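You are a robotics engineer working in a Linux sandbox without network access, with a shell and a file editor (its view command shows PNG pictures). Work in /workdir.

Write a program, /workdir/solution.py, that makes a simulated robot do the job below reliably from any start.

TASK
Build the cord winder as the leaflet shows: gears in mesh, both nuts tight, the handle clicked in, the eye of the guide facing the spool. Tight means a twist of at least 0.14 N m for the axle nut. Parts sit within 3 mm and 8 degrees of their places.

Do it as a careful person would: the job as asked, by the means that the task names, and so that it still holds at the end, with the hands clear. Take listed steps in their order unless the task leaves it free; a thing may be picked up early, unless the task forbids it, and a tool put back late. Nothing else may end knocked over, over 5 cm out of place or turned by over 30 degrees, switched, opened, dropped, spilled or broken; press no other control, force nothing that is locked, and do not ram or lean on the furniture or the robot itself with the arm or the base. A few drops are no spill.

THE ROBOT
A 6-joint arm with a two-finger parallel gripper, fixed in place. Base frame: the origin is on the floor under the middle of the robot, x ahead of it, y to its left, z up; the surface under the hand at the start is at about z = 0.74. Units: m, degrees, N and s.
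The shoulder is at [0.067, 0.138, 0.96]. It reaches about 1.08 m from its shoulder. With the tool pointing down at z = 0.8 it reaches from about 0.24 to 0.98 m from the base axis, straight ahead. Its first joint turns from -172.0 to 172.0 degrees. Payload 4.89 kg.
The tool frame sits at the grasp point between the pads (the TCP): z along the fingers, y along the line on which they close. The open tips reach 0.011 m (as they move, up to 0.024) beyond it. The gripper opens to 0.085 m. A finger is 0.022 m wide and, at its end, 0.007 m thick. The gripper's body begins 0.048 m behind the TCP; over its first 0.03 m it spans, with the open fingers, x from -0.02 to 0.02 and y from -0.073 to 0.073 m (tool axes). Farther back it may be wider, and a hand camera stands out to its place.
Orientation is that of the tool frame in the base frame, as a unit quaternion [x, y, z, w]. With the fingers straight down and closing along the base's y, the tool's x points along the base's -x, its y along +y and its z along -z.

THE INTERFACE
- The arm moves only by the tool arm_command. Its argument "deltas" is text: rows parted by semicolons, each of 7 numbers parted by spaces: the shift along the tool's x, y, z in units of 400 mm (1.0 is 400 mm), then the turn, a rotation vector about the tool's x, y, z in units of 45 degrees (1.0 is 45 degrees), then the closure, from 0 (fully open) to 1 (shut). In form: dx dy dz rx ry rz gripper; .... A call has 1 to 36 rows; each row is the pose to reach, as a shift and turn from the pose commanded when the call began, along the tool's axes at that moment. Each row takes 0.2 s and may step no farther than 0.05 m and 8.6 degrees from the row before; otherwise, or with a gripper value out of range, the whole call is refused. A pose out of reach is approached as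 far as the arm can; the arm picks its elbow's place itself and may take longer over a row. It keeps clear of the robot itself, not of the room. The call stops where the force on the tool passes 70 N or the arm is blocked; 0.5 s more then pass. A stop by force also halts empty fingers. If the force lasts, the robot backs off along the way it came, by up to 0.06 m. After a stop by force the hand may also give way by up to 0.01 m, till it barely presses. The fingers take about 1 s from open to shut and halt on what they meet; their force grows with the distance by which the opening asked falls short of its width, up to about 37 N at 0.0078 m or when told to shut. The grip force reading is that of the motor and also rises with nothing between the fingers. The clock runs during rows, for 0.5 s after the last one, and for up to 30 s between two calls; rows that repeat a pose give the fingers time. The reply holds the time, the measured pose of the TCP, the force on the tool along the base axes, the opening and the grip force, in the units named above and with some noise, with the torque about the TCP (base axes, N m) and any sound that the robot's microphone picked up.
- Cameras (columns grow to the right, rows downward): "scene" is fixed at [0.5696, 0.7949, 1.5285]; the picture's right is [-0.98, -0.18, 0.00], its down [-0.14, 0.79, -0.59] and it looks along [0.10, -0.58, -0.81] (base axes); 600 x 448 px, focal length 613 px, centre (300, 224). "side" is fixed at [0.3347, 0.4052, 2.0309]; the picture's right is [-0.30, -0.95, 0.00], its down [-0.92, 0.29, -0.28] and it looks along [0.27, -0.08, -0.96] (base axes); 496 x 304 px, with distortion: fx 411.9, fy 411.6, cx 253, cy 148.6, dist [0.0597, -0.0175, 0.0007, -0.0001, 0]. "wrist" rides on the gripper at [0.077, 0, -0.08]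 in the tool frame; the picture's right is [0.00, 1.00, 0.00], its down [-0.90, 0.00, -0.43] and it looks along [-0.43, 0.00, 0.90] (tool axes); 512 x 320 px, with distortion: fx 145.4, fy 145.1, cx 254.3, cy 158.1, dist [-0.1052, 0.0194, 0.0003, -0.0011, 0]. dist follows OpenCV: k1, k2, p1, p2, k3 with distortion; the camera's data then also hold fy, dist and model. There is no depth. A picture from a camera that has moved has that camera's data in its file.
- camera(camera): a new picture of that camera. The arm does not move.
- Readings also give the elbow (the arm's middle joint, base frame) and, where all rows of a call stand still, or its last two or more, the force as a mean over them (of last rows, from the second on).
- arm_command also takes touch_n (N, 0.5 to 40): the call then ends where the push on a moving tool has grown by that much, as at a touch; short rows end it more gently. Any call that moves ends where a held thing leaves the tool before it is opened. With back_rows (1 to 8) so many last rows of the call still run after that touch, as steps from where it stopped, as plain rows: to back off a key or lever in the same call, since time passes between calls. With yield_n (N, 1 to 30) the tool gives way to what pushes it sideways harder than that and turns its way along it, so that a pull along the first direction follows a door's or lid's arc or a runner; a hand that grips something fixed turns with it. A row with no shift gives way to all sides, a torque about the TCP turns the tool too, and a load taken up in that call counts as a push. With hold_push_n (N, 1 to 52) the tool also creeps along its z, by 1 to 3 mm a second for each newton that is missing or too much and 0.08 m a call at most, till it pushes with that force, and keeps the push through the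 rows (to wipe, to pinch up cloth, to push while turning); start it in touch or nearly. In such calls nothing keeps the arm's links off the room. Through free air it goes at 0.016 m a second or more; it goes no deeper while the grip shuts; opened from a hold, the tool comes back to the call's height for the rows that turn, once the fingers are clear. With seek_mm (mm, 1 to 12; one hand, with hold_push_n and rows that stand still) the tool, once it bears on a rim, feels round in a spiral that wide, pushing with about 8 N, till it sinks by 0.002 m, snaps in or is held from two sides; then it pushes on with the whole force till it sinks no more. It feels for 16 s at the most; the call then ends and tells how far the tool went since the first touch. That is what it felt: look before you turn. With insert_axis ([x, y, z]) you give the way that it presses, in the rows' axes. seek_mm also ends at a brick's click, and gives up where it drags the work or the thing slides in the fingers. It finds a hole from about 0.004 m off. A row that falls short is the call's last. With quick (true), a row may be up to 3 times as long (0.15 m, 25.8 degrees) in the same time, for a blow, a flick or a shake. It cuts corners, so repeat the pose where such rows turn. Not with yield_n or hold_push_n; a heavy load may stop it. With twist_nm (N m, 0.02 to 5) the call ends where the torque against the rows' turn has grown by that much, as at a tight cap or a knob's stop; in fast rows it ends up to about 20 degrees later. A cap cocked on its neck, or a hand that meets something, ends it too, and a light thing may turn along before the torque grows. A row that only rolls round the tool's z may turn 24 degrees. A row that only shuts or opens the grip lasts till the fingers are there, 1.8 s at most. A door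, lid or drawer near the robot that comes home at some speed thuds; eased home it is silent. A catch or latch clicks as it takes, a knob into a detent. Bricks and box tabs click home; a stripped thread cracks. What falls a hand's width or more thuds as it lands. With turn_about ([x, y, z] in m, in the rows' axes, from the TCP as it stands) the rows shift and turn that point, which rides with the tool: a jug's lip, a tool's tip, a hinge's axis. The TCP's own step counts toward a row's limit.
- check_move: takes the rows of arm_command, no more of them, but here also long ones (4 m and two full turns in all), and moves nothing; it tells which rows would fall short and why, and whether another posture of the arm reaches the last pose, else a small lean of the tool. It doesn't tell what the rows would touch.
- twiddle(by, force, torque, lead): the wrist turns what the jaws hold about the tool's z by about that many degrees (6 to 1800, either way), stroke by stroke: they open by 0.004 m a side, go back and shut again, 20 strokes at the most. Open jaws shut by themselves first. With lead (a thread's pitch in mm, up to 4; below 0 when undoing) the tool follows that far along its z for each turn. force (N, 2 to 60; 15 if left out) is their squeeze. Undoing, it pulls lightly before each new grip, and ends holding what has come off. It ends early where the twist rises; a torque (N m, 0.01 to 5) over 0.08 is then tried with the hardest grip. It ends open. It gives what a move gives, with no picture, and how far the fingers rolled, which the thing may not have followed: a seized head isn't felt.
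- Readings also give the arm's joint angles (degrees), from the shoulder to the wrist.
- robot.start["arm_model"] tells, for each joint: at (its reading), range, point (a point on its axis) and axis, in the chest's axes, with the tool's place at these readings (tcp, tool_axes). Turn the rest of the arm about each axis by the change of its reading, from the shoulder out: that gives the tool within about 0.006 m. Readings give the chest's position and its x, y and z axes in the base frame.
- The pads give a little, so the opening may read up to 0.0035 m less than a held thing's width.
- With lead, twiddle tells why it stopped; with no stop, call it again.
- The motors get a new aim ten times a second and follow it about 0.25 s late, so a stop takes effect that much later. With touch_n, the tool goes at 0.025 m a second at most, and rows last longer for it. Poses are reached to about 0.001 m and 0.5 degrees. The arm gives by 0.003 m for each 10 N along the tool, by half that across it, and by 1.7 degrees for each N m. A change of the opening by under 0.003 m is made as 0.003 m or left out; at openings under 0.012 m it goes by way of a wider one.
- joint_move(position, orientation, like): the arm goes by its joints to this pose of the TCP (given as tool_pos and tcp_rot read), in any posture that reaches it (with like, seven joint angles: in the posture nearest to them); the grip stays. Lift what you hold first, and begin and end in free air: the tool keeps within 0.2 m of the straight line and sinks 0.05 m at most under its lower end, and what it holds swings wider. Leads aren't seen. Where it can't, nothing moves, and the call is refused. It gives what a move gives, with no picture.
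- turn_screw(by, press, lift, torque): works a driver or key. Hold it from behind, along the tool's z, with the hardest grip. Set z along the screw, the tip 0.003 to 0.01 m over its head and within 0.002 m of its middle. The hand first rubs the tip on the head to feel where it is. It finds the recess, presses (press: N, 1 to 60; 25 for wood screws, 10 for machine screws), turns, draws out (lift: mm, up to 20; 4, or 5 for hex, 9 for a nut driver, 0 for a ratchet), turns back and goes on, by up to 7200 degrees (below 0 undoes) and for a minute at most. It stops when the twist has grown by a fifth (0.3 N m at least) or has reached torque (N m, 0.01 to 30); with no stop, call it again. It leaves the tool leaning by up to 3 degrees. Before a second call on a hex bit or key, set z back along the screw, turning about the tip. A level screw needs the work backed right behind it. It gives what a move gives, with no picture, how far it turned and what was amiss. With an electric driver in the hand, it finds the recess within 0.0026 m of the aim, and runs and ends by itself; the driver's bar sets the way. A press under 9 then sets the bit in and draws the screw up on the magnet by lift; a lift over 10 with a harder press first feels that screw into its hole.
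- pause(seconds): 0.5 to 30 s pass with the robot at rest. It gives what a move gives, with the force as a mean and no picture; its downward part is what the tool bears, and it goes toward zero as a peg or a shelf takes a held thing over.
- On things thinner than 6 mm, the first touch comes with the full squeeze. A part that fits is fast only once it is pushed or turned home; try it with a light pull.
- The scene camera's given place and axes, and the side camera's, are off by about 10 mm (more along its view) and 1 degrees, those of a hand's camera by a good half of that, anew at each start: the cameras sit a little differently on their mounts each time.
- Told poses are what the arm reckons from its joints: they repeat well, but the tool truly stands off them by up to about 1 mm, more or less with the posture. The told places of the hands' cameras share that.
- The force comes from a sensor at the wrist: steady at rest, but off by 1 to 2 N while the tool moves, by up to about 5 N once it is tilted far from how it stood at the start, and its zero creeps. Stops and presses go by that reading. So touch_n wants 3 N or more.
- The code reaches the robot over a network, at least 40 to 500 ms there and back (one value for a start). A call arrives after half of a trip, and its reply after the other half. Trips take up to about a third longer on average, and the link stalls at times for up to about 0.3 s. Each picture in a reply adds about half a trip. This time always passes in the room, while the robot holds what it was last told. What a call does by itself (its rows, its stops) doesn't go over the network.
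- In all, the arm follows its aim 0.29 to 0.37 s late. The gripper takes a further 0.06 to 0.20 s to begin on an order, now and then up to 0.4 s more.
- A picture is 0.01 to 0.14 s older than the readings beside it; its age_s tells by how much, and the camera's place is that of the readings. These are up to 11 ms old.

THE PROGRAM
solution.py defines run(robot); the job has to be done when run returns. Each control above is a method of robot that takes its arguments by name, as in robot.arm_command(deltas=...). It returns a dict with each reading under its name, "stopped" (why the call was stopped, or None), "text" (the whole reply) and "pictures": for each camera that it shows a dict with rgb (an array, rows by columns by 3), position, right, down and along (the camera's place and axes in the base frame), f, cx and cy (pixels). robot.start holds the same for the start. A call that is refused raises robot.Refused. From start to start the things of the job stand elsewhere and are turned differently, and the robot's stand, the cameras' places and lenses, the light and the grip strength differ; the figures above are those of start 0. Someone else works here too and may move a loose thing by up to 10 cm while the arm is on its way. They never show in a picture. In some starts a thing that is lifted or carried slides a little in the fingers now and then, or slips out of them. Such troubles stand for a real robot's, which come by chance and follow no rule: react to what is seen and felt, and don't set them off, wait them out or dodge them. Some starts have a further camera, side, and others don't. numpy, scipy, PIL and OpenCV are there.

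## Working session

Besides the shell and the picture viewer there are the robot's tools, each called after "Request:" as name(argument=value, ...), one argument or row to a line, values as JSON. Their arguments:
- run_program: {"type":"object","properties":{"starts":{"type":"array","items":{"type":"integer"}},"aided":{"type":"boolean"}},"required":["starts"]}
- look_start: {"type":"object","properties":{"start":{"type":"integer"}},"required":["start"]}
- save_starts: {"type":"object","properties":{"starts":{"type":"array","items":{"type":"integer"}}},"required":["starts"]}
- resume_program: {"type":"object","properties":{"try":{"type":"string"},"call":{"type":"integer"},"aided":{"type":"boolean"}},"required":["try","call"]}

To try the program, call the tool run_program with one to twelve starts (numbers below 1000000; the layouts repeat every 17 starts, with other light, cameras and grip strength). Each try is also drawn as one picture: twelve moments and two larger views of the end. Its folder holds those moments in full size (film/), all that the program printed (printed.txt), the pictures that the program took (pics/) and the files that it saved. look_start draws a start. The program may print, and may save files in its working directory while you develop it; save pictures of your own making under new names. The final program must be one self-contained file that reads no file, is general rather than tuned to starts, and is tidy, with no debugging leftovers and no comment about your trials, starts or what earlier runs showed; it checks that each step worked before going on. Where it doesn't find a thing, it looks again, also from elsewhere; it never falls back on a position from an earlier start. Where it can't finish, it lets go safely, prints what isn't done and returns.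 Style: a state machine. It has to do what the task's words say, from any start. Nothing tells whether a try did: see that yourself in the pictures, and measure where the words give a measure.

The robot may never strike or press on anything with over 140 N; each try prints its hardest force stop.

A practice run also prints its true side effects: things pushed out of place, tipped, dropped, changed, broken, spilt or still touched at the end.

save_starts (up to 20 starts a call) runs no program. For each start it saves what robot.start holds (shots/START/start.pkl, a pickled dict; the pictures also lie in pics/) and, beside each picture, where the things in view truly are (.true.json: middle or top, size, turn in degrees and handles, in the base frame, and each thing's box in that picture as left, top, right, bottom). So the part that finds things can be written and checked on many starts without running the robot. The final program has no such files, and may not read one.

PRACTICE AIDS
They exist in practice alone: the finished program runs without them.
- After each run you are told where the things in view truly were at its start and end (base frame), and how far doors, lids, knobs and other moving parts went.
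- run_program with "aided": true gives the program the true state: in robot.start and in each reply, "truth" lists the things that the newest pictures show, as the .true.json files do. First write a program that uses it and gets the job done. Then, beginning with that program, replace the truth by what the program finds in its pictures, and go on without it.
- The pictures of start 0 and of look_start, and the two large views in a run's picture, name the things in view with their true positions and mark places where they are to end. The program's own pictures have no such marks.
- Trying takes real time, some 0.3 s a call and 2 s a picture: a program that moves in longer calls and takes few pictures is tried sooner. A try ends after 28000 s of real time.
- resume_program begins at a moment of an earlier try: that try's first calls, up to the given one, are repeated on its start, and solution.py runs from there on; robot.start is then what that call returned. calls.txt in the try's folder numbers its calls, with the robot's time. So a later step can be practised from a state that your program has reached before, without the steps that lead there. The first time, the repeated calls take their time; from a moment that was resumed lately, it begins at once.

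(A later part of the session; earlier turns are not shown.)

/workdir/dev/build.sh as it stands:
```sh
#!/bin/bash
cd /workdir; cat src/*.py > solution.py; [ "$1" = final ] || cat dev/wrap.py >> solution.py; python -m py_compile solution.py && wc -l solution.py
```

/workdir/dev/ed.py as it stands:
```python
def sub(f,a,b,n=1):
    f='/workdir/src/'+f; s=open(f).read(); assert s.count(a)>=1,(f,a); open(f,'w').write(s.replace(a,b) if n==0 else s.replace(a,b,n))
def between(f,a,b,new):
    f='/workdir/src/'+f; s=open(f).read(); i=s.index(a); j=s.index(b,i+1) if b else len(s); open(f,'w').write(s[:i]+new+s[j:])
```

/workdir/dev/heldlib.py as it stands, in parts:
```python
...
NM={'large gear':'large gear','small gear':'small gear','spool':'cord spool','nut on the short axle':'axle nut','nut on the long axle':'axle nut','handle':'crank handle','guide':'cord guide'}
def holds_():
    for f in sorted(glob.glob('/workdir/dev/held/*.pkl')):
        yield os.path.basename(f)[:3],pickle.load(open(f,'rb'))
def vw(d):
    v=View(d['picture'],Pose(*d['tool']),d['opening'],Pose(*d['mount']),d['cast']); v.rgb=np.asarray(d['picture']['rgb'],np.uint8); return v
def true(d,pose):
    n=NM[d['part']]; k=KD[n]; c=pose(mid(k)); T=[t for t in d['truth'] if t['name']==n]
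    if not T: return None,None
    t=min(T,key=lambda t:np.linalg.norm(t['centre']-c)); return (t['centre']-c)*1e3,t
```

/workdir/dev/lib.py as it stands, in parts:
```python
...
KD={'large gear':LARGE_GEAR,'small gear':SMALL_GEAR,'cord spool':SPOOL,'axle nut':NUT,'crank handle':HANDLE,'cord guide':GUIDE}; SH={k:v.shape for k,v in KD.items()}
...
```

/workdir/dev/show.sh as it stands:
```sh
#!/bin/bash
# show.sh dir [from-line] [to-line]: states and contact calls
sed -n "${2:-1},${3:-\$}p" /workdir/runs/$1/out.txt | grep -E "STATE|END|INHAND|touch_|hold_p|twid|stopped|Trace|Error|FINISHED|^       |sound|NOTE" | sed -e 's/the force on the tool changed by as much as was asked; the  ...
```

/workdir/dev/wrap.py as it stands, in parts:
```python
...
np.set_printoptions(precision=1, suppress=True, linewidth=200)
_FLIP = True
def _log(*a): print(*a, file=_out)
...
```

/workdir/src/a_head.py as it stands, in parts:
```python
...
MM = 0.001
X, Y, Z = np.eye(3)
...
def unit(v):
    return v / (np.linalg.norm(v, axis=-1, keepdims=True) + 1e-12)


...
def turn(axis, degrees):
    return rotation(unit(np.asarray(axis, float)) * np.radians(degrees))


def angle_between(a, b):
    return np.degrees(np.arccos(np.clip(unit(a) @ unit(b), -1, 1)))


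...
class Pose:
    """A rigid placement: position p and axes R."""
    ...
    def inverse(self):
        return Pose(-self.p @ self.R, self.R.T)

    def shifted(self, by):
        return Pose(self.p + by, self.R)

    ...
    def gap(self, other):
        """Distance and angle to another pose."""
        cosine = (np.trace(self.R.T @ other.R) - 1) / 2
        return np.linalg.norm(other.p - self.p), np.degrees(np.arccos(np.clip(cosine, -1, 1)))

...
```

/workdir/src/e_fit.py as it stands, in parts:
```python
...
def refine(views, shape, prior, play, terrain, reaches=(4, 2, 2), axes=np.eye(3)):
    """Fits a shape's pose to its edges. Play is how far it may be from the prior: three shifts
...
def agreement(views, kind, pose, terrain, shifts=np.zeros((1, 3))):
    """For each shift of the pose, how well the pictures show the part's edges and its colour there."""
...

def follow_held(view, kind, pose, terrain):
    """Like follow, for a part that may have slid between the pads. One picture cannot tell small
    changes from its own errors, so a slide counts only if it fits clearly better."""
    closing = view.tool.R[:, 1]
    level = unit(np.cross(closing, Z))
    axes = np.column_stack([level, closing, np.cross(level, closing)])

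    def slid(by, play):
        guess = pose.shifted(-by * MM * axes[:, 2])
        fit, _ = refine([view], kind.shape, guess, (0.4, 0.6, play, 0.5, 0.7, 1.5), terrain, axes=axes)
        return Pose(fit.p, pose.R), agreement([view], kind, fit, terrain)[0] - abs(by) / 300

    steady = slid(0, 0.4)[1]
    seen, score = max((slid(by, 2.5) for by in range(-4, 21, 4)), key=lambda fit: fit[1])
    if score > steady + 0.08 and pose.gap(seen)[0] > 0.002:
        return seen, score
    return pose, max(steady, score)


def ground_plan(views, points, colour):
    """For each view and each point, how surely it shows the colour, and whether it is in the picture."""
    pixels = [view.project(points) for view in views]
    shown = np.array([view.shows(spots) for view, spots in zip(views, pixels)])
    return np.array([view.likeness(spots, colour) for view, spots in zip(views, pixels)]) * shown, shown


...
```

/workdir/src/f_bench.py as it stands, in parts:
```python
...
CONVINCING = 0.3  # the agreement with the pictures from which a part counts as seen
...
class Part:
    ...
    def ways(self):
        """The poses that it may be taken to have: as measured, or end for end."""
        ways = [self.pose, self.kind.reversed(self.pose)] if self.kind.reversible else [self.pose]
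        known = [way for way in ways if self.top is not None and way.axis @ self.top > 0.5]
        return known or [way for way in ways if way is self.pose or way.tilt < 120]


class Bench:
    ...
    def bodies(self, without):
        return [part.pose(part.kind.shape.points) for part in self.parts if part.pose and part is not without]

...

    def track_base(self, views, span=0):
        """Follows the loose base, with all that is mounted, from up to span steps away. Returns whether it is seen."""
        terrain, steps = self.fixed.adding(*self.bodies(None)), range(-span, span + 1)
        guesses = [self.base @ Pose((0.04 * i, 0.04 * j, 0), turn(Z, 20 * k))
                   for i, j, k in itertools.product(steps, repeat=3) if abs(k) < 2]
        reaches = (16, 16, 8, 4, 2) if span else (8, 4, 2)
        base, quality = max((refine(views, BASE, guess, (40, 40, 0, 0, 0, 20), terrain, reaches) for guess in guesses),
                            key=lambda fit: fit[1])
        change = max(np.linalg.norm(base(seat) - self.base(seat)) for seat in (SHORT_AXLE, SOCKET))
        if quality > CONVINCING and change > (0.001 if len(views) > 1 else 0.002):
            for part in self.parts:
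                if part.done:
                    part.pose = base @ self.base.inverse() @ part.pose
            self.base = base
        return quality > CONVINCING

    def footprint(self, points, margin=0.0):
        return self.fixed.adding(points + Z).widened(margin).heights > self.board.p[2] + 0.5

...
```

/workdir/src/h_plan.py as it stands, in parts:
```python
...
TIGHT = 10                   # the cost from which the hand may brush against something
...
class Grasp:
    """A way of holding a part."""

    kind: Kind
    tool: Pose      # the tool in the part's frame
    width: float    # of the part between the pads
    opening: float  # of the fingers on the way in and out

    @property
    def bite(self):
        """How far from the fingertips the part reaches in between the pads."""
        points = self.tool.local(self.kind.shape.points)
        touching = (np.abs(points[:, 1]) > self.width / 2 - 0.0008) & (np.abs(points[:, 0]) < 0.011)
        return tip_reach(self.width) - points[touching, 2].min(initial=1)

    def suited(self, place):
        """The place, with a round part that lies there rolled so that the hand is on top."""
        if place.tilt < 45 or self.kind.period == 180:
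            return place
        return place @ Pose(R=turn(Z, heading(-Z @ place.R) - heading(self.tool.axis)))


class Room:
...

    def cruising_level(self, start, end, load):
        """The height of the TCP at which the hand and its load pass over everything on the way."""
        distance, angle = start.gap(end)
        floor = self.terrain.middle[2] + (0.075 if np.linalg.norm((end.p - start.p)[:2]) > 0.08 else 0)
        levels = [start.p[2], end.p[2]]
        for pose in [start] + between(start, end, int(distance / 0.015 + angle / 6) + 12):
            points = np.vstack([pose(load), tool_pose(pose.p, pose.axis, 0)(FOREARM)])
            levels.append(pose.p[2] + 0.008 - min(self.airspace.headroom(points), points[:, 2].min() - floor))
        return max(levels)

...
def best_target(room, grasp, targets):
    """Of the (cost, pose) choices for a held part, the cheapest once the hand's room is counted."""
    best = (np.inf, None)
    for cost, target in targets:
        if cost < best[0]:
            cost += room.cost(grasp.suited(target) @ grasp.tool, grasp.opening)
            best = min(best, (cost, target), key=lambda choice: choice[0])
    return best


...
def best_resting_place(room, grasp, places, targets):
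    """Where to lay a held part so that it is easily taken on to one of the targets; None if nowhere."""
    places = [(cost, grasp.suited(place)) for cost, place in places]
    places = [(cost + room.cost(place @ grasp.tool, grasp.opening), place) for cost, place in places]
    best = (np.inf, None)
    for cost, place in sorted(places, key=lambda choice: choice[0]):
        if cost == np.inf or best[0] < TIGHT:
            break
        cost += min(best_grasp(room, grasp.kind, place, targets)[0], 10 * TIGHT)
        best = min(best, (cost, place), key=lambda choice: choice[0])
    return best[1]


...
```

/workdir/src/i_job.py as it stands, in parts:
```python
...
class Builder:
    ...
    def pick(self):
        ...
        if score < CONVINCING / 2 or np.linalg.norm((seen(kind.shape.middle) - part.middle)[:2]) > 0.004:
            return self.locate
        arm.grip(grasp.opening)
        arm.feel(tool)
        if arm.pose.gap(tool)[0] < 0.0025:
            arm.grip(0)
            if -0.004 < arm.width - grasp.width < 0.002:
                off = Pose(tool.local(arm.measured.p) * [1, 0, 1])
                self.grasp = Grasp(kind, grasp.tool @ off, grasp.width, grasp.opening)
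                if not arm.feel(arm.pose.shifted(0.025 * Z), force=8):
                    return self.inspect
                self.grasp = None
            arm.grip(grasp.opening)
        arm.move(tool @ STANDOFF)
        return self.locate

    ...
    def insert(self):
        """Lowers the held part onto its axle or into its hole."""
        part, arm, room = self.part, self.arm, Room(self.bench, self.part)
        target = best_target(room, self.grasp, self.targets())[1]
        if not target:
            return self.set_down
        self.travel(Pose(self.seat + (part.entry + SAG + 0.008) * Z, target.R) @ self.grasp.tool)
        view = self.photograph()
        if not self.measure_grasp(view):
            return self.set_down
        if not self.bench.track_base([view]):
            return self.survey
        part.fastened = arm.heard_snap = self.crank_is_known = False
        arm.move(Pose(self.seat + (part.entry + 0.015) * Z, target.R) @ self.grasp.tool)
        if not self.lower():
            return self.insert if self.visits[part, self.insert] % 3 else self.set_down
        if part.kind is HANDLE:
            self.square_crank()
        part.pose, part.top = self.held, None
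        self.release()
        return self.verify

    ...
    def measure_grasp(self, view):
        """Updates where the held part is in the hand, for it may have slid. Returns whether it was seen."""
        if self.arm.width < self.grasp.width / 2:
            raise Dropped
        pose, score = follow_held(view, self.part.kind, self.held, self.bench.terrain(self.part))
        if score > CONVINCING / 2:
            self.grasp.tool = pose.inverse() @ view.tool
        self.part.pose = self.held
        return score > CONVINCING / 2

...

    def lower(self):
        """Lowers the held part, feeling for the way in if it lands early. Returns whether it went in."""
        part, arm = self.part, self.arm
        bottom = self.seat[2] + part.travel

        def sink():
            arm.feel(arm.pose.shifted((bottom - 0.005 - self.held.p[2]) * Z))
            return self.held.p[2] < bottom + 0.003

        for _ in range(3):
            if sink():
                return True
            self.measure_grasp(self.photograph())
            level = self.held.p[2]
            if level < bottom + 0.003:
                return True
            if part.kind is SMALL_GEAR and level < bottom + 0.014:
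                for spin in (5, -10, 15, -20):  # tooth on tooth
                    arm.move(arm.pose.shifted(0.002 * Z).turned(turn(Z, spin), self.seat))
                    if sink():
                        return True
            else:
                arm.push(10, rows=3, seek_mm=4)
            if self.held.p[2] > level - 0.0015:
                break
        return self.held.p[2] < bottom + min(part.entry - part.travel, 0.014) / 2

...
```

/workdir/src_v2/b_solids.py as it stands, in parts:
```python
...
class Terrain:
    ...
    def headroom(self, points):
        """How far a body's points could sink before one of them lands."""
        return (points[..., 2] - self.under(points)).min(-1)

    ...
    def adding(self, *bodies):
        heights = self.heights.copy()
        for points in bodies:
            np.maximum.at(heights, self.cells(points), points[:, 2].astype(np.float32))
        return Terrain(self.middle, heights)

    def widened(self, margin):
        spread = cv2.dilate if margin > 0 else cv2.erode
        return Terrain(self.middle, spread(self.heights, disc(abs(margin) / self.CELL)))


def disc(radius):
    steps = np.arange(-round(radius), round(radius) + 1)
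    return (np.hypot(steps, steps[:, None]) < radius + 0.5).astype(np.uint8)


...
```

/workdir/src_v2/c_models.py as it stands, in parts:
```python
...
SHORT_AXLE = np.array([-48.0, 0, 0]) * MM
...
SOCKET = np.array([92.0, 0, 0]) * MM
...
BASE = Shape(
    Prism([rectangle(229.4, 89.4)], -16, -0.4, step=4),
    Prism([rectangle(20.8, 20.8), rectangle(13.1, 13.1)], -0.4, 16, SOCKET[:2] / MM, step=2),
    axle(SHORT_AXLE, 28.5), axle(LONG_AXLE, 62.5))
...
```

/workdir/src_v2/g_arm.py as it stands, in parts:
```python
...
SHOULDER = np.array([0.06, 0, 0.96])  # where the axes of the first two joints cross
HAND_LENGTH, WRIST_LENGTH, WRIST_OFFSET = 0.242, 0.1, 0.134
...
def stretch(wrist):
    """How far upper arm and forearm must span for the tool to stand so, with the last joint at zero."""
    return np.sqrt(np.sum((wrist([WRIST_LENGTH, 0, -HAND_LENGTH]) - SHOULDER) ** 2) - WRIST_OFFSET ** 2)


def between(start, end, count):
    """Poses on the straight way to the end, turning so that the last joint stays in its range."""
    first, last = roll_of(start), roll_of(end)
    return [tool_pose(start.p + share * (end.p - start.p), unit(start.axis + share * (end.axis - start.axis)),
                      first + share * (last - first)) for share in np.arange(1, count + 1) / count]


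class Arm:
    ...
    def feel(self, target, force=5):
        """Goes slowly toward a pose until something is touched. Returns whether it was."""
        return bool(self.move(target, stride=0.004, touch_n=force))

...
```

View /workdir/runs/013_start66/film.png

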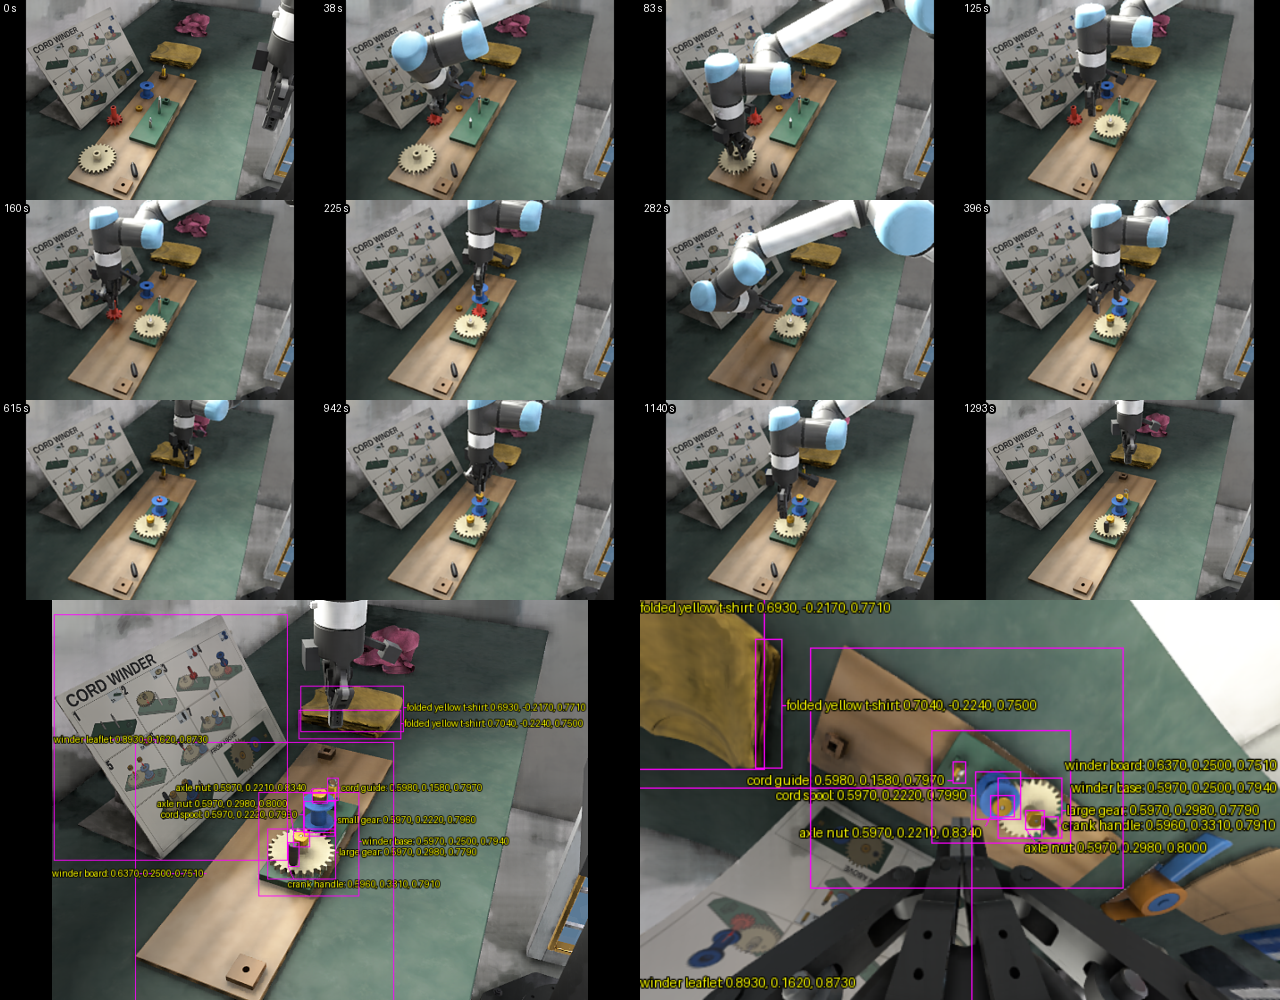

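```bash
cd /workdir; for r in runs/013*; do echo $r; grep -E "^STATE|INHAND|NOTE" $r/out.txt | awk '/^STATE/{s=$2" "$3" "$6" pic"$NF; next} /NOTE/ || ($0 !~ /change\[ *-?0\. +-?0\. +-?0\.\]/) {print "  " s ":" $0}' | sed -e 's/  */ /g' -e 's/at\[[^]]*\] //g' | cut -c1-210; done
```

```text
runs/013_start55
 insert [large 45 pic13: INHAND True change[-0. -0.1 -3.7] 0.0deg before: tilt0 err[0.2 1.1 4.3] ttilt0 after: tilt0 err[0.2 1. 0.6] ttilt0
 inspect [nut long pic62: INHAND True change[-0.1 0.1 -7.5] 0.0deg before: tilt90 err[0.5 0.4 0.5] ttilt90 after: tilt90 err[ 0.4 0.4 -7. ] ttilt90
 inspect [nut long pic72: INHAND True change[ -0. 0. -11.6] 0.0deg before: tilt90 err[-0.3 0.3 0.5] ttilt90 after: tilt90 err[ -0.3 0.3 -11.1] ttilt90
runs/013_start56
 verify [nut short pic41: NOTE base seen=True now[-0.6 -1. -0. ] 0.23 [([0.747, 0.15, 0.794], -90.0)]
 inspect [nut long pic59: INHAND True change[ 0.1 -0. -4.5] 0.0deg before: tilt90 err[ 0. -0.3 0.8] ttilt90 after: tilt90 err[ 0.2 -0.3 -3.8] ttilt90
 verify [guide] t1513 pic94: NOTE base seen=True now[ 0.1 -0.2 -0. ] 0.33 [([0.747, 0.15, 0.794], -90.0)]
runs/013_start57
 insert [nut short pic65: NOTE base seen=True now[0.9 1.9 0. ] -0.78 [([0.647, 0.3, 0.794], -90.0)]
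 verify [nut short pic67: NOTE base seen=True now[-0.1 -0.2 0. ] 0.12 [([0.647, 0.3, 0.794], -90.0)]
 insert [handle] t1470 pic102: NOTE base seen=True now[1.3 1.2 0. ] -0.43 [([0.647, 0.3, 0.794], -90.0)]
 verify [handle] t1502 pic104: NOTE base seen=True now[-0.3 -0. 0. ] 0.01 [([0.647, 0.3, 0.794], -90.0)]
runs/013_start59
 insert [small 84 pic20: INHAND True change[ 0.1 -0.4 -8.1] 0.0deg before: tilt0 err[1.2 2.3 4.4] ttilt3 after: tilt0 err[ 1.3 1.9 -3.7] ttilt3
 insert [handle] t1421 pic90: NOTE base seen=True now[ 0.5 -3.9 -0. ] -2.31 [([0.697, 0.3, 0.794], -90.0)]
 verify [handle] t1446 pic92: NOTE base seen=True now[-0.1 0.5 -0. ] -0.27 [([0.697, 0.3, 0.794], -90.0)]
runs/013_start63
 verify [nut short pic40: NOTE base seen=True now[-0.3 -1.2 0. ] 0.92 [([0.696, 0.2, 0.794], -89.0)]
runs/013_start66
 insert [large 45 pic13: NOTE base seen=True now[ 0.9 -0.8 -0. ] -0.63 [([0.597, 0.25, 0.794], -90.0)]
 verify [large 59 pic15: NOTE base seen=True now[ 0.3 0.3 -0. ] -0.15 [([0.597, 0.25, 0.794], -90.0)]
 insert [small 90 pic21: INHAND True change[ 0.3 -0.3 -6.6] 0.0deg before: tilt0 err[-0.3 0.7 8.4] ttilt0 after: tilt0 err[-0. 0.3 1.8] ttilt0
 insert [nut long pic59: INHAND True change[ 0. -0.1 6.3] 0.0deg before: tilt0 err[ 1.3 3.7 -1.6] ttilt178 after: tilt0 err[1.4 3.6 4.6] ttilt178
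 insert [handle] t1173 pic78: INHAND True change[0.3 0.3 3.9] 0.0deg before: tilt0 err[-0.9 0.8 0.2] ttilt1 after: tilt0 err[-0.6 1.1 4. ] ttilt1
```

```bash
cd /workdir; W=240 dev/show.sh 013_start57 | sed -n '/STATE turn_over .nut on the short/,/STATE tighten/p' | grep -v INHAND | sed -e 's/arm_ deltas=//' -e 's/.nut on the short axle.//' | cut -c1-200 | head -48;  W=240 dev/show.sh 013_start57 | sed -n '/STATE locate_crank/,/STATE inspect/p' | cut -c1-200
```

```text
STATE turn_over  call 216 t476 pic 42 => cpu0.0 at[-48. 0. 30.1] tilt0 err[-0.7 1.2 1.3] ttilt180
STATE pick  call 216 t476 pic 42
   #221 t496 12 touch_=5 p[-59.5 2.1 52.9] tilt55 roll-30 F[2.1 0.2 1.6] w38.1 g0 
   #223 t500 7 touch_=8 p[-59.5 2.7 78.2] tilt55 roll-30 F[1.8 0.3 1.4] w25.9 g38  => cpu7.6 at[-48. -0. 42.1] tilt180 err[ -0.7 1.2 -23.7] ttilt180
STATE inspect  call 223 t500 pic 43
STATE set_down  call 225 t500 pic 44
   #228 t512 14 touch_=8 p[-177.1 -10.7 49.4] tilt35 roll26 F[-1.1 1.5 -0.4] w25.9 g38 
   #229 t515 16 touch_=4 p[-177.2 -10.3 10.2] tilt35 roll26 F[-1.3 1.6 0.5] w25.9 g38 stopped in row 13: TOUCH => cpu2.1 at[-177.6 0. -2.2] tilt90 err[14.3 -0.8 0.9] ttilt90
STATE locate  call 231 t518 pic 44 => cpu0.4 at[-192.8 1.4 -2.9] tilt90 err[-1. 0.5 0.3] ttilt90
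STATE locate  call 237 t523 pic 46 => cpu0.4 at[-192.6 1. -2.5] tilt90 err[-1. 0.1 0.6] ttilt90
STATE pick  call 243 t530 pic 48
   #249 t542 12 touch_=5 p[-193.2 7.7 10. ] tilt0 roll23 F[-0.4 -0.3 0.1] w37.4 g0 
   #251 t545 7 touch_=8 p[-193.7 7.7 34.8] tilt0 roll23 F[-0.1 -0.4 -0.6] w25.5 g38  => cpu3.0 at[-192.6 1. -2.5] tilt90 err[ 0. 0.1 -24.4] ttilt90
STATE inspect  call 251 t545 pic 49
STATE set_down  call 253 t545 pic 50
   #256 t554 15 touch_=4 p[-178.4 7. 10.1] tilt0 roll22 F[-0.7 -0.1 0.3] w25.5 g38 stopped in row 13: TOUCH => cpu1.9 at[-177.3 0. -2.2] tilt90 err[-2.7 0.2 1. ] ttilt90
STATE locate  call 258 t556 pic 50
   #260 t559 3 touch_=8 p[-175.9 21.1 45.5] tilt0 roll34 F[ 0. -0.4 0.5] w84.7 g0  => cpu0.4 at[-175.1 0.9 -3.1] tilt90 err[-0.8 1. 0. ] ttilt90
STATE pick  call 265 t563 pic 52
   #271 t576 12 touch_=5 p[-176.8 7.9 8.6] tilt0 roll19 F[0.2 0. 0.5] w38.1 g0 
   #273 t580 7 touch_=8 p[-176.6 7.3 33.5] tilt0 roll19 F[-0.1 -0.3 -0.9] w25.5 g38  => cpu2.5 at[-175.1 0.9 -3.1] tilt90 err[ -0.8 1. -25. ] ttilt90
STATE inspect  call 273 t580 pic 53
STATE set_down  call 275 t580 pic 54
   #278 t593 16 touch_=4 p[-177.3 7.2 8.6] tilt0 roll64 F[ 0. -0.5 0.1] w25.2 g38 stopped in row 13: TOUCH => cpu5.3 at[-181.5 1.1 -2.2] tilt90 err[ 1.3 -0.8 1. ] ttilt90
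STATE locate  call 280 t595 pic 54
   #282 t598 3 touch_=8 p[-168.4 17.2 45.7] tilt0 roll69 F[-0.3 -0.2 0.2] w85.1 g0  => cpu0.4 at[-184. 3.3 -3.2] tilt90 err[-1.3 1.4 -0. ] ttilt90
STATE survey  call 287 t602 pic 56
   #293 t613 5 touch_=8 p[-150.5 100.5 159.9] tilt0 roll4 F[ 0. -0.2 0. ] w85.1 g0 
   #301 t623 11 touch_=8 p[150.1 100.1 160.5] tilt0 roll21 F[-0.2 0. -0.1] w85.1 g0  => cpu0.7 at[-176.8 13.3 -3.8] tilt90 err[-0.9 1.5 -0.7] ttilt90
  at[-176.8 13.3 -3.8] tilt90 err[-0.9 1.5 -0.7] ttilt90
   nut on the long axle at[ 7. 124.9 -15.8] tilt0 err[-0.8 1.1 0.3] ttilt0
   handle at[-28.1 47.5 -7.5] tilt90 err[-1. 1.5 -0.4] ttilt90
   guide at[270. 79.7 -15.8] tilt0 err[-0.8 0.9 0.4] ttilt0
STATE locate  call 307 t627 pic 61
   #309 t640 35 touch_=8 p[-193.7 15.9 44.9] tilt0 roll-35 F[ 0.2 -0.2 0.1] w85.1 g0  => cpu0.4 at[-184.2 3.5 -3.2] tilt90 err[-1.5 1.5 -0. ] ttilt90
STATE pick  call 314 t644 pic 63
   #319 t654 12 touch_=5 p[-173.6 18.4 10.1] tilt40 roll46 F[ 0.1 -1.1 -0.2] w37.4 g0 
   #321 t658 7 touch_=8 p[-173.6 18.1 35. ] tilt40 roll46 F[-0.1 -0.8 -0.8] w25.9 g38  => cpu0.6 at[-184.2 3.5 -3.2] tilt90 err[ -0.5 1.5 -25. ] ttilt90
STATE inspect  call 321 t658 pic 64
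STATE insert  call 323 t658 pic 65
   #326 t666 6 touch_=8 p[-48.2 -13.4 86.9] tilt50 roll18 F[-1.8 2.3 -0.8] w25.9 g38 
   NOTE base seen=True now[0.9 1.9 0. ] -0.78 [([0.647, 0.3, 0.794], -90.0)]
   #330 t671 7 touch_=5 p[-48.1 -13.2 59.2] tilt50 roll18 F[-2.1 2.8 0.3] w25.9 g37 stopped in row 7: TOUCH
   #333 t677 3 hold_p=10 insert=[0.77, 0.0, 0.64] seek_m=4 p[-48.5 -15.9 53. ] tilt51 roll19 F[-1.3 2.2 -0.5] w25.5 g38 the tool went since the first touch: [-0.0027, 0.0006, -0.0061] / stopped in row
   #335 t679 2 touch_=5 p[-48.5 -15.9 53. ] tilt51 roll19 F[-1.2 2.5 0.5] w25.5 g38 stopped in row 2: TOUCH => cpu0.3 at[-48.6 -2.3 34.9] tilt1 err[-0.5 1.4 0. ] ttilt0
STATE verify  call 337 t681 pic 67
   NOTE base seen=True now[-0.1 -0.2 0. ] 0.12 [([0.647, 0.3, 0.794], -90.0)] => cpu0.3 at[-48.5 0.8 33.2] tilt0 err[-1.4 1.7 -1.6] ttilt0
STATE gauge  call 344 t688 pic 69
STATE locate_crank [handle] call 502 t1377 pic 90
   #504 t1382 arm_ deltas=16 touch_=8 p[-63.2 -12.4 64.2] tilt0 roll72 F[-0.4 0.1 1. ] w84.7 g0 
   #509 t1390 arm_ deltas=4 touch_=8 p[-60.4 8.7 63.4] tilt0 roll-34 F[-0.6 0.4 0.8] w84.7 g0  => cpu0.6 at[-27.9 47.8 -7.5] tilt90 err[-1. 1.5 -0.4] ttilt90
STATE locate [handle] call 511 t1390 pic 92
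   #513 t1395 arm_ deltas=7 touch_=8 p[-33.5 82.3 35.1] tilt0 roll-34 F[-0.6 0.1 1.1] w84.7 g0  => cpu0.8 at[-28.1 48.1 -6. ] tilt90 err[-1.3 1.9 1.1] ttilt90
STATE pick [handle] call 518 t1399 pic 94
   #521 t1405 arm_ deltas=2 touch_=8 p[-13. 110.4 48.1] tilt35 roll20 F[ 1. -0.9 1.1] w84.7 g0 
   #525 t1412 arm_ deltas=12 touch_=5 p[-19.3 85. 11.1] tilt35 roll20 F[ 0.3 -0.7 1. ] w28.7 g0 
   #527 t1415 arm_ deltas=7 touch_=8 p[-19.1 85.5 19.9] tilt35 roll20 F[ 0.5 -0.4 0.7] w16.8 g38 stopped in row 5: TOUCH => cpu1.1 at[-28.1 48.1 -6. ] tilt90 err[-0.3 -0.1 1.1] ttilt90
STATE locate [handle] call 529 t1417 pic 95
   #532 t1421 arm_ deltas=4 touch_=8 p[-17.5 86.9 36.6] tilt0 roll34 F[-0.9 0.1 1.1] w85.1 g0  => cpu0.8 at[-28.7 50.4 -5.8] tilt90 err[-0.8 2.1 1.3] ttilt90
STATE pick [handle] call 537 t1425 pic 97
   #540 t1432 arm_ deltas=3 touch_=8 p[-13.1 111.9 48.7] tilt35 roll20 F[ 0.2 -0.6 1.3] w85.1 g0 
   #544 t1439 arm_ deltas=12 touch_=5 p[-19.3 87.7 11.1] tilt35 roll20 F[ 0.6 -0.6 1.4] w29.0 g0 
   #546 t1442 arm_ deltas=7 touch_=8 p[-19. 88.2 18.8] tilt35 roll20 F[ 0.3 -0.4 1.5] w16.8 g38 stopped in row 5: TOUCH => cpu0.8 at[-28.7 50.4 -5.8] tilt90 err[-0.8 1.1 1.3] ttilt90
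STATE locate [handle] call 548 t1444 pic 98
   #551 t1448 arm_ deltas=6 touch_=8 p[-17.6 89.8 37.5] tilt0 roll34 F[-0.5 0.4 0.9] w85.1 g0  => cpu0.8 at[-27.9 50.3 -7.2] tilt90 err[-0.4 1.1 -0.1] ttilt90
STATE pick [handle] call 556 t1452 pic 100
   #559 t1460 arm_ deltas=5 touch_=8 p[-13.7 112.1 48.7] tilt35 roll19 F[ 0.3 -0.2 1.1] w85.1 g0 
   #563 t1467 arm_ deltas=12 touch_=5 p[-19.6 86.9 12.3] tilt35 roll20 F[ 0.1 -0.1 1.1] w23.4 g0 
   #565 t1470 arm_ deltas=7 touch_=8 p[-19.6 87. 36.9] tilt35 roll20 F[ 0.3 -0.5 0.8] w16.8 g38  => cpu0.9 at[-27.9 50.3 -7.2] tilt90 err[ -0.4 1.1 -25.1] ttilt90
STATE inspect [handle] call 565 t1470 pic 101
```

```bash
cd /workdir; python - <<'E'
import sys; sys.path.insert(0,'dev')
from ed import *
between('e_fit.py','def follow_held','def ground_plan','''def follow_held(view, kind, pose, terrain, ways):
    """Like follow, for a part that may have slid between the pads, one of these ways. A single picture
    shows no slide along the line of sight, and another counts only if it fits clearly better."""
    closing, sight = view.tool.R[:, 1], pose(kind.shape.middle) - view.pose.p

    def slid(way, by):
        across = unit(np.cross(closing, way))
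        axes = np.column_stack([across, closing, np.cross(across, closing)])
        play = (0.4, 0.6, 2.5 if by else 0.4, 0.5, 0.7, 1.5)
        fit, _ = refine([view], kind.shape, pose.shifted(by * MM * axes[:, 2]), play, terrain, axes=axes)
        return Pose(fit.p, pose.R), agreement([view], kind, fit, terrain)[0] - by / 300

    fits = [slid(-Z, 0)] + [slid(way, by) for way in ways if angle_between(way, sight) > 20 for by in range(3, 22, 4)]
    seen, score = max(fits, key=lambda fit: fit[1])
    return seen if score > fits[0][1] + 0.08 and pose.gap(seen)[0] > 0.002 else pose, score


''')
sub('h_plan.py','''    opening: float  # of the fingers on the way in and out
''','''    opening: float  # of the fingers on the way in and out
    down: tuple = (0, 0, 1)  # the way of gravity in the tool's frame when the part was lifted
''')
sub('h_plan.py','''    def cruising_level''','''    def way_out(self, body):
        """The shortest level shift that gets a body out from under whatever overhangs it."""
        shifts = np.mgrid[-8:9, -8:9, 0:1].reshape(3, -1).T * 0.002
        covered = self.terrain.widened(0.002).headroom(body + shifts[:, None]) < -0.006
        return shifts[np.argmin(np.linalg.norm(shifts, axis=1) + covered)]

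    def cruising_level''')
between('h_plan.py','    best = (np.inf, None)\n    for cost, place in sorted(places','        cost += min(best_grasp','''    best = (np.inf, None)
    for tried, (cost, place) in enumerate(sorted(places, key=lambda choice: choice[0])):
        if cost == np.inf or best[0] < TIGHT * (0.65 + tried / 40):
            break
''')
sub('g_arm.py','''    return np.sqrt(np.sum((wrist([WRIST_LENGTH, 0, -HAND_LENGTH]) - SHOULDER) ** 2) - WRIST_OFFSET ** 2)''','''    span = wrist([WRIST_LENGTH, 0, -HAND_LENGTH]) - SHOULDER
    return np.sqrt(max(span @ span - WRIST_OFFSET ** 2, 0))''')
between('f_bench.py','    def track_base','    def footprint','''    def fit_base(self, views, span=0):
        """The pose of the loose base, sought up to span steps away; None if it is not seen."""
        terrain, steps = self.fixed.adding(*self.bodies(None)), range(-span, span + 1)
        guesses = [self.base @ Pose((0.04 * i, 0.04 * j, 0), turn(Z, 20 * k))
                   for i, j, k in itertools.product(steps, repeat=3) if abs(k) < 2]
        reaches = (16, 16, 8, 4, 2) if span else (8, 4, 2)
        base, quality = max((refine(views, BASE, guess, (40, 40, 0, 0, 0, 20), terrain, reaches) for guess in guesses),
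                            key=lambda fit: fit[1])
        return base if quality > CONVINCING else None

    def track_base(self, views, span=0):
        """Follows the base, with all that is mounted on it. Returns whether it is seen."""
        base = self.fit_base(views, span)
        if base and max(np.linalg.norm(base(seat) - self.base(seat)) for seat in (SHORT_AXLE, SOCKET)) > 0.0012:
            for part in self.parts:
                if part.done:
                    part.pose = base @ self.base.inverse() @ part.pose
            self.base = base
        return bool(base)

''')
f='i_job.py'
sub(f,'''        if not self.bench.track_base([view]):
            return self.survey
        part.fastened = arm.heard_snap = self.crank_is_known = False
''','''        base = self.bench.base if self.stock_is_fresh else self.bench.fit_base([view])
        if not base or np.linalg.norm(base(part.seat) - self.seat) > 0.003:
            return self.survey
        part.fastened = arm.heard_snap = self.crank_is_known = self.stock_is_fresh = False
''')
sub(f,'''                self.grasp = Grasp(kind, grasp.tool @ off, grasp.width, grasp.opening)
                if not arm.feel(arm.pose.shifted(0.025 * Z), force=8):
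''','''                self.grasp = Grasp(kind, grasp.tool @ off, grasp.width, grasp.opening, -Z @ tool.R)
                if self.lift(room):
''')
sub(f,'''    def lower(self):''','''    def lift(self, room):
        """Lifts the gripped part, first drawing it out from under any other. Returns whether it came free."""
        part, arm = self.part, self.arm
        aside = room.way_out(part.pose(part.kind.shape.hull))
        if aside.any() and np.linalg.norm((part.middle - self.seat)[:2]) > 0.01:
            arm.feel(arm.pose.shifted(aside + 0.002 * Z))
        return not arm.feel(arm.pose.shifted(0.025 * Z), force=8)

    def lower(self):''')
sub(f,'''        pose, score = follow_held(view, self.part.kind, self.held, self.bench.terrain(self.part))''','''        ways = -Z, view.tool.R @ self.grasp.down
        pose, score = follow_held(view, self.part.kind, self.held, self.bench.terrain(self.part), ways)''')
E
export OMP_NUM_THREADS=1 OPENBLAS_NUM_THREADS=1; python dev/mk_held.py; cat > dev/t_held4.py <<'E'
from heldlib import *
np.set_printoptions(precision=1); low=[]
for k,h in holds_():
    if h[0]['state']!='inspect': continue
    g=Pose(*h[0]['grasp'][0]); down=-Z@h[0]['tool'][1]
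    for d in h[:2]:
        v=vw(d); kind=KD[NM[d['part']]]; pose=v.tool@g.inverse(); e,t=true(d,pose)
        seen,s=follow_held(v,kind,pose,None,(-Z,v.tool.R@down)); e2,_=true(d,seen); g=seen.inverse()@v.tool; low.append(round(s,2))
        if e is not None and (seen is not pose or np.linalg.norm(e)>2.9): print(k,d['run'],d['state'],kind.name,f"{180-v.tool.tilt:.0f}",e,e2,round(s,2))
print(sorted(low)[:10],len(low))
E
python dev/t_held4.py; sed -n '/^class Shape/,/^def thinned/p' src/b_solids.py | head -50
```

```text
229 401
092 012_start57 inspect handle 35 [-0.9 -0.9 -6.7] [-0.9 -0.9 -6.7] 0.15
099 012_start59 insert small gear 0 [-1.7  0.5 -4.9] [-1.7  0.7  2.4] 0.58
132 012_start63 inspect handle 31 [-0.6 -0.8 -0.3] [ 0.2 -0.3  3.4] 0.48
143 012_start66 inspect guide 10 [-1.6 -0.5 -2.4] [-1.6 -0.5 -2.4] 0.52
145 013_start55 insert large gear 0 [-1.1  0.2 -4.3] [-1.2  0.  -0.2] 0.41
192 013_start59 insert small gear 0 [-2.3  1.2 -4.4] [-1.9  1.3  3.7] 0.54
219 013_start66 insert small gear 0 [-0.7 -0.3 -8.4] [-0.4 -0.  -1.6] 0.66
224 013_start66 insert nut 55 [-3.7  1.3  1.6] [0.4 0.4 1.7] 0.78
[np.float64(0.15), np.float64(0.18), np.float64(0.28), np.float64(0.29), np.float64(0.29), np.float64(0.3), np.float64(0.3), np.float64(0.3), np.float64(0.31), np.float64(0.31)] 284
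class Shape:
    """A union of solids."""

    RAY_STEPS = np.r_[0.8, 1.5, np.arange(2.5, 70, 2.5)] * MM

    def __init__(self, *solids, step=1.5):
        self.solids = solids
        self.points = np.vstack([solid.skin(step * MM) for solid in solids])
        self.middle = self.points[:, 2].mean() * Z
        self.radius = np.linalg.norm(self.points - self.middle, axis=1).max()

    def core(self):
        """Some points well inside the shape."""
        points = np.random.default_rng(0).uniform(self.points.min(0), self.points.max(0), (2000, 3))
        return points[self.contains(points[:, None] + np.vstack([X, -X, Y, -Y, Z, -Z]) * MM).all(1)][:50]

    def hull(self):
        """Points on the surface, a few millimetres apart."""
        return np.vstack([solid.skin(self.radius / 5) for solid in self.solids])

    def contains(self, points):
        return np.any([solid.contains(points) for solid in self.solids], axis=0)

    def hides(self, points, eye):
        rays = points[:, None] + unit(eye - points)[:, None] * self.RAY_STEPS[:, None]
        return self.contains(rays).any(1)

    def edges(self, eye, most=2000):
        """Points and directions of the edges that can be seen from the eye."""
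        points, tangents = (thinned(column, most) for column in joined([s.edges(eye) for s in self.solids]))
        aside = unit(np.cross(tangents, eye - points)) * 0.3 * MM
        seen = ~(self.hides(points + aside, eye) & self.hides(points - aside, eye))
        return points[seen], tangents[seen]


class Terrain:
    """The height of whatever stands on the table, on a grid."""

    CELL, COUNT = 0.002, 700

    def __init__(self, middle, heights=None):
        self.middle = middle
        self.heights = np.full((self.COUNT, self.COUNT), middle[2], np.float32) if heights is None else heights

    def cells(self, points):
        cells = np.clip((points[..., :2] - self.middle[:2]) / self.CELL + self.COUNT / 2, 0, self.COUNT - 1)
        return cells[..., 0].astype(int), cells[..., 1].astype(int)
```

```bash
cd /workdir; python - <<'E'
import sys; sys.path.insert(0,'dev')
from ed import *
sub('h_plan.py','''        shifts = np.mgrid[-8:9, -8:9, 0:1].reshape(3, -1).T * 0.002
''','''        shifts = (np.argwhere(disc(7)[..., None]) - [7, 7, 0]) * 0.002
''')
E
sed -i 's/^_FLIP = True/_FLIP = False/' dev/wrap.py; dev/build.sh
```

```text
1746 solution.py
```

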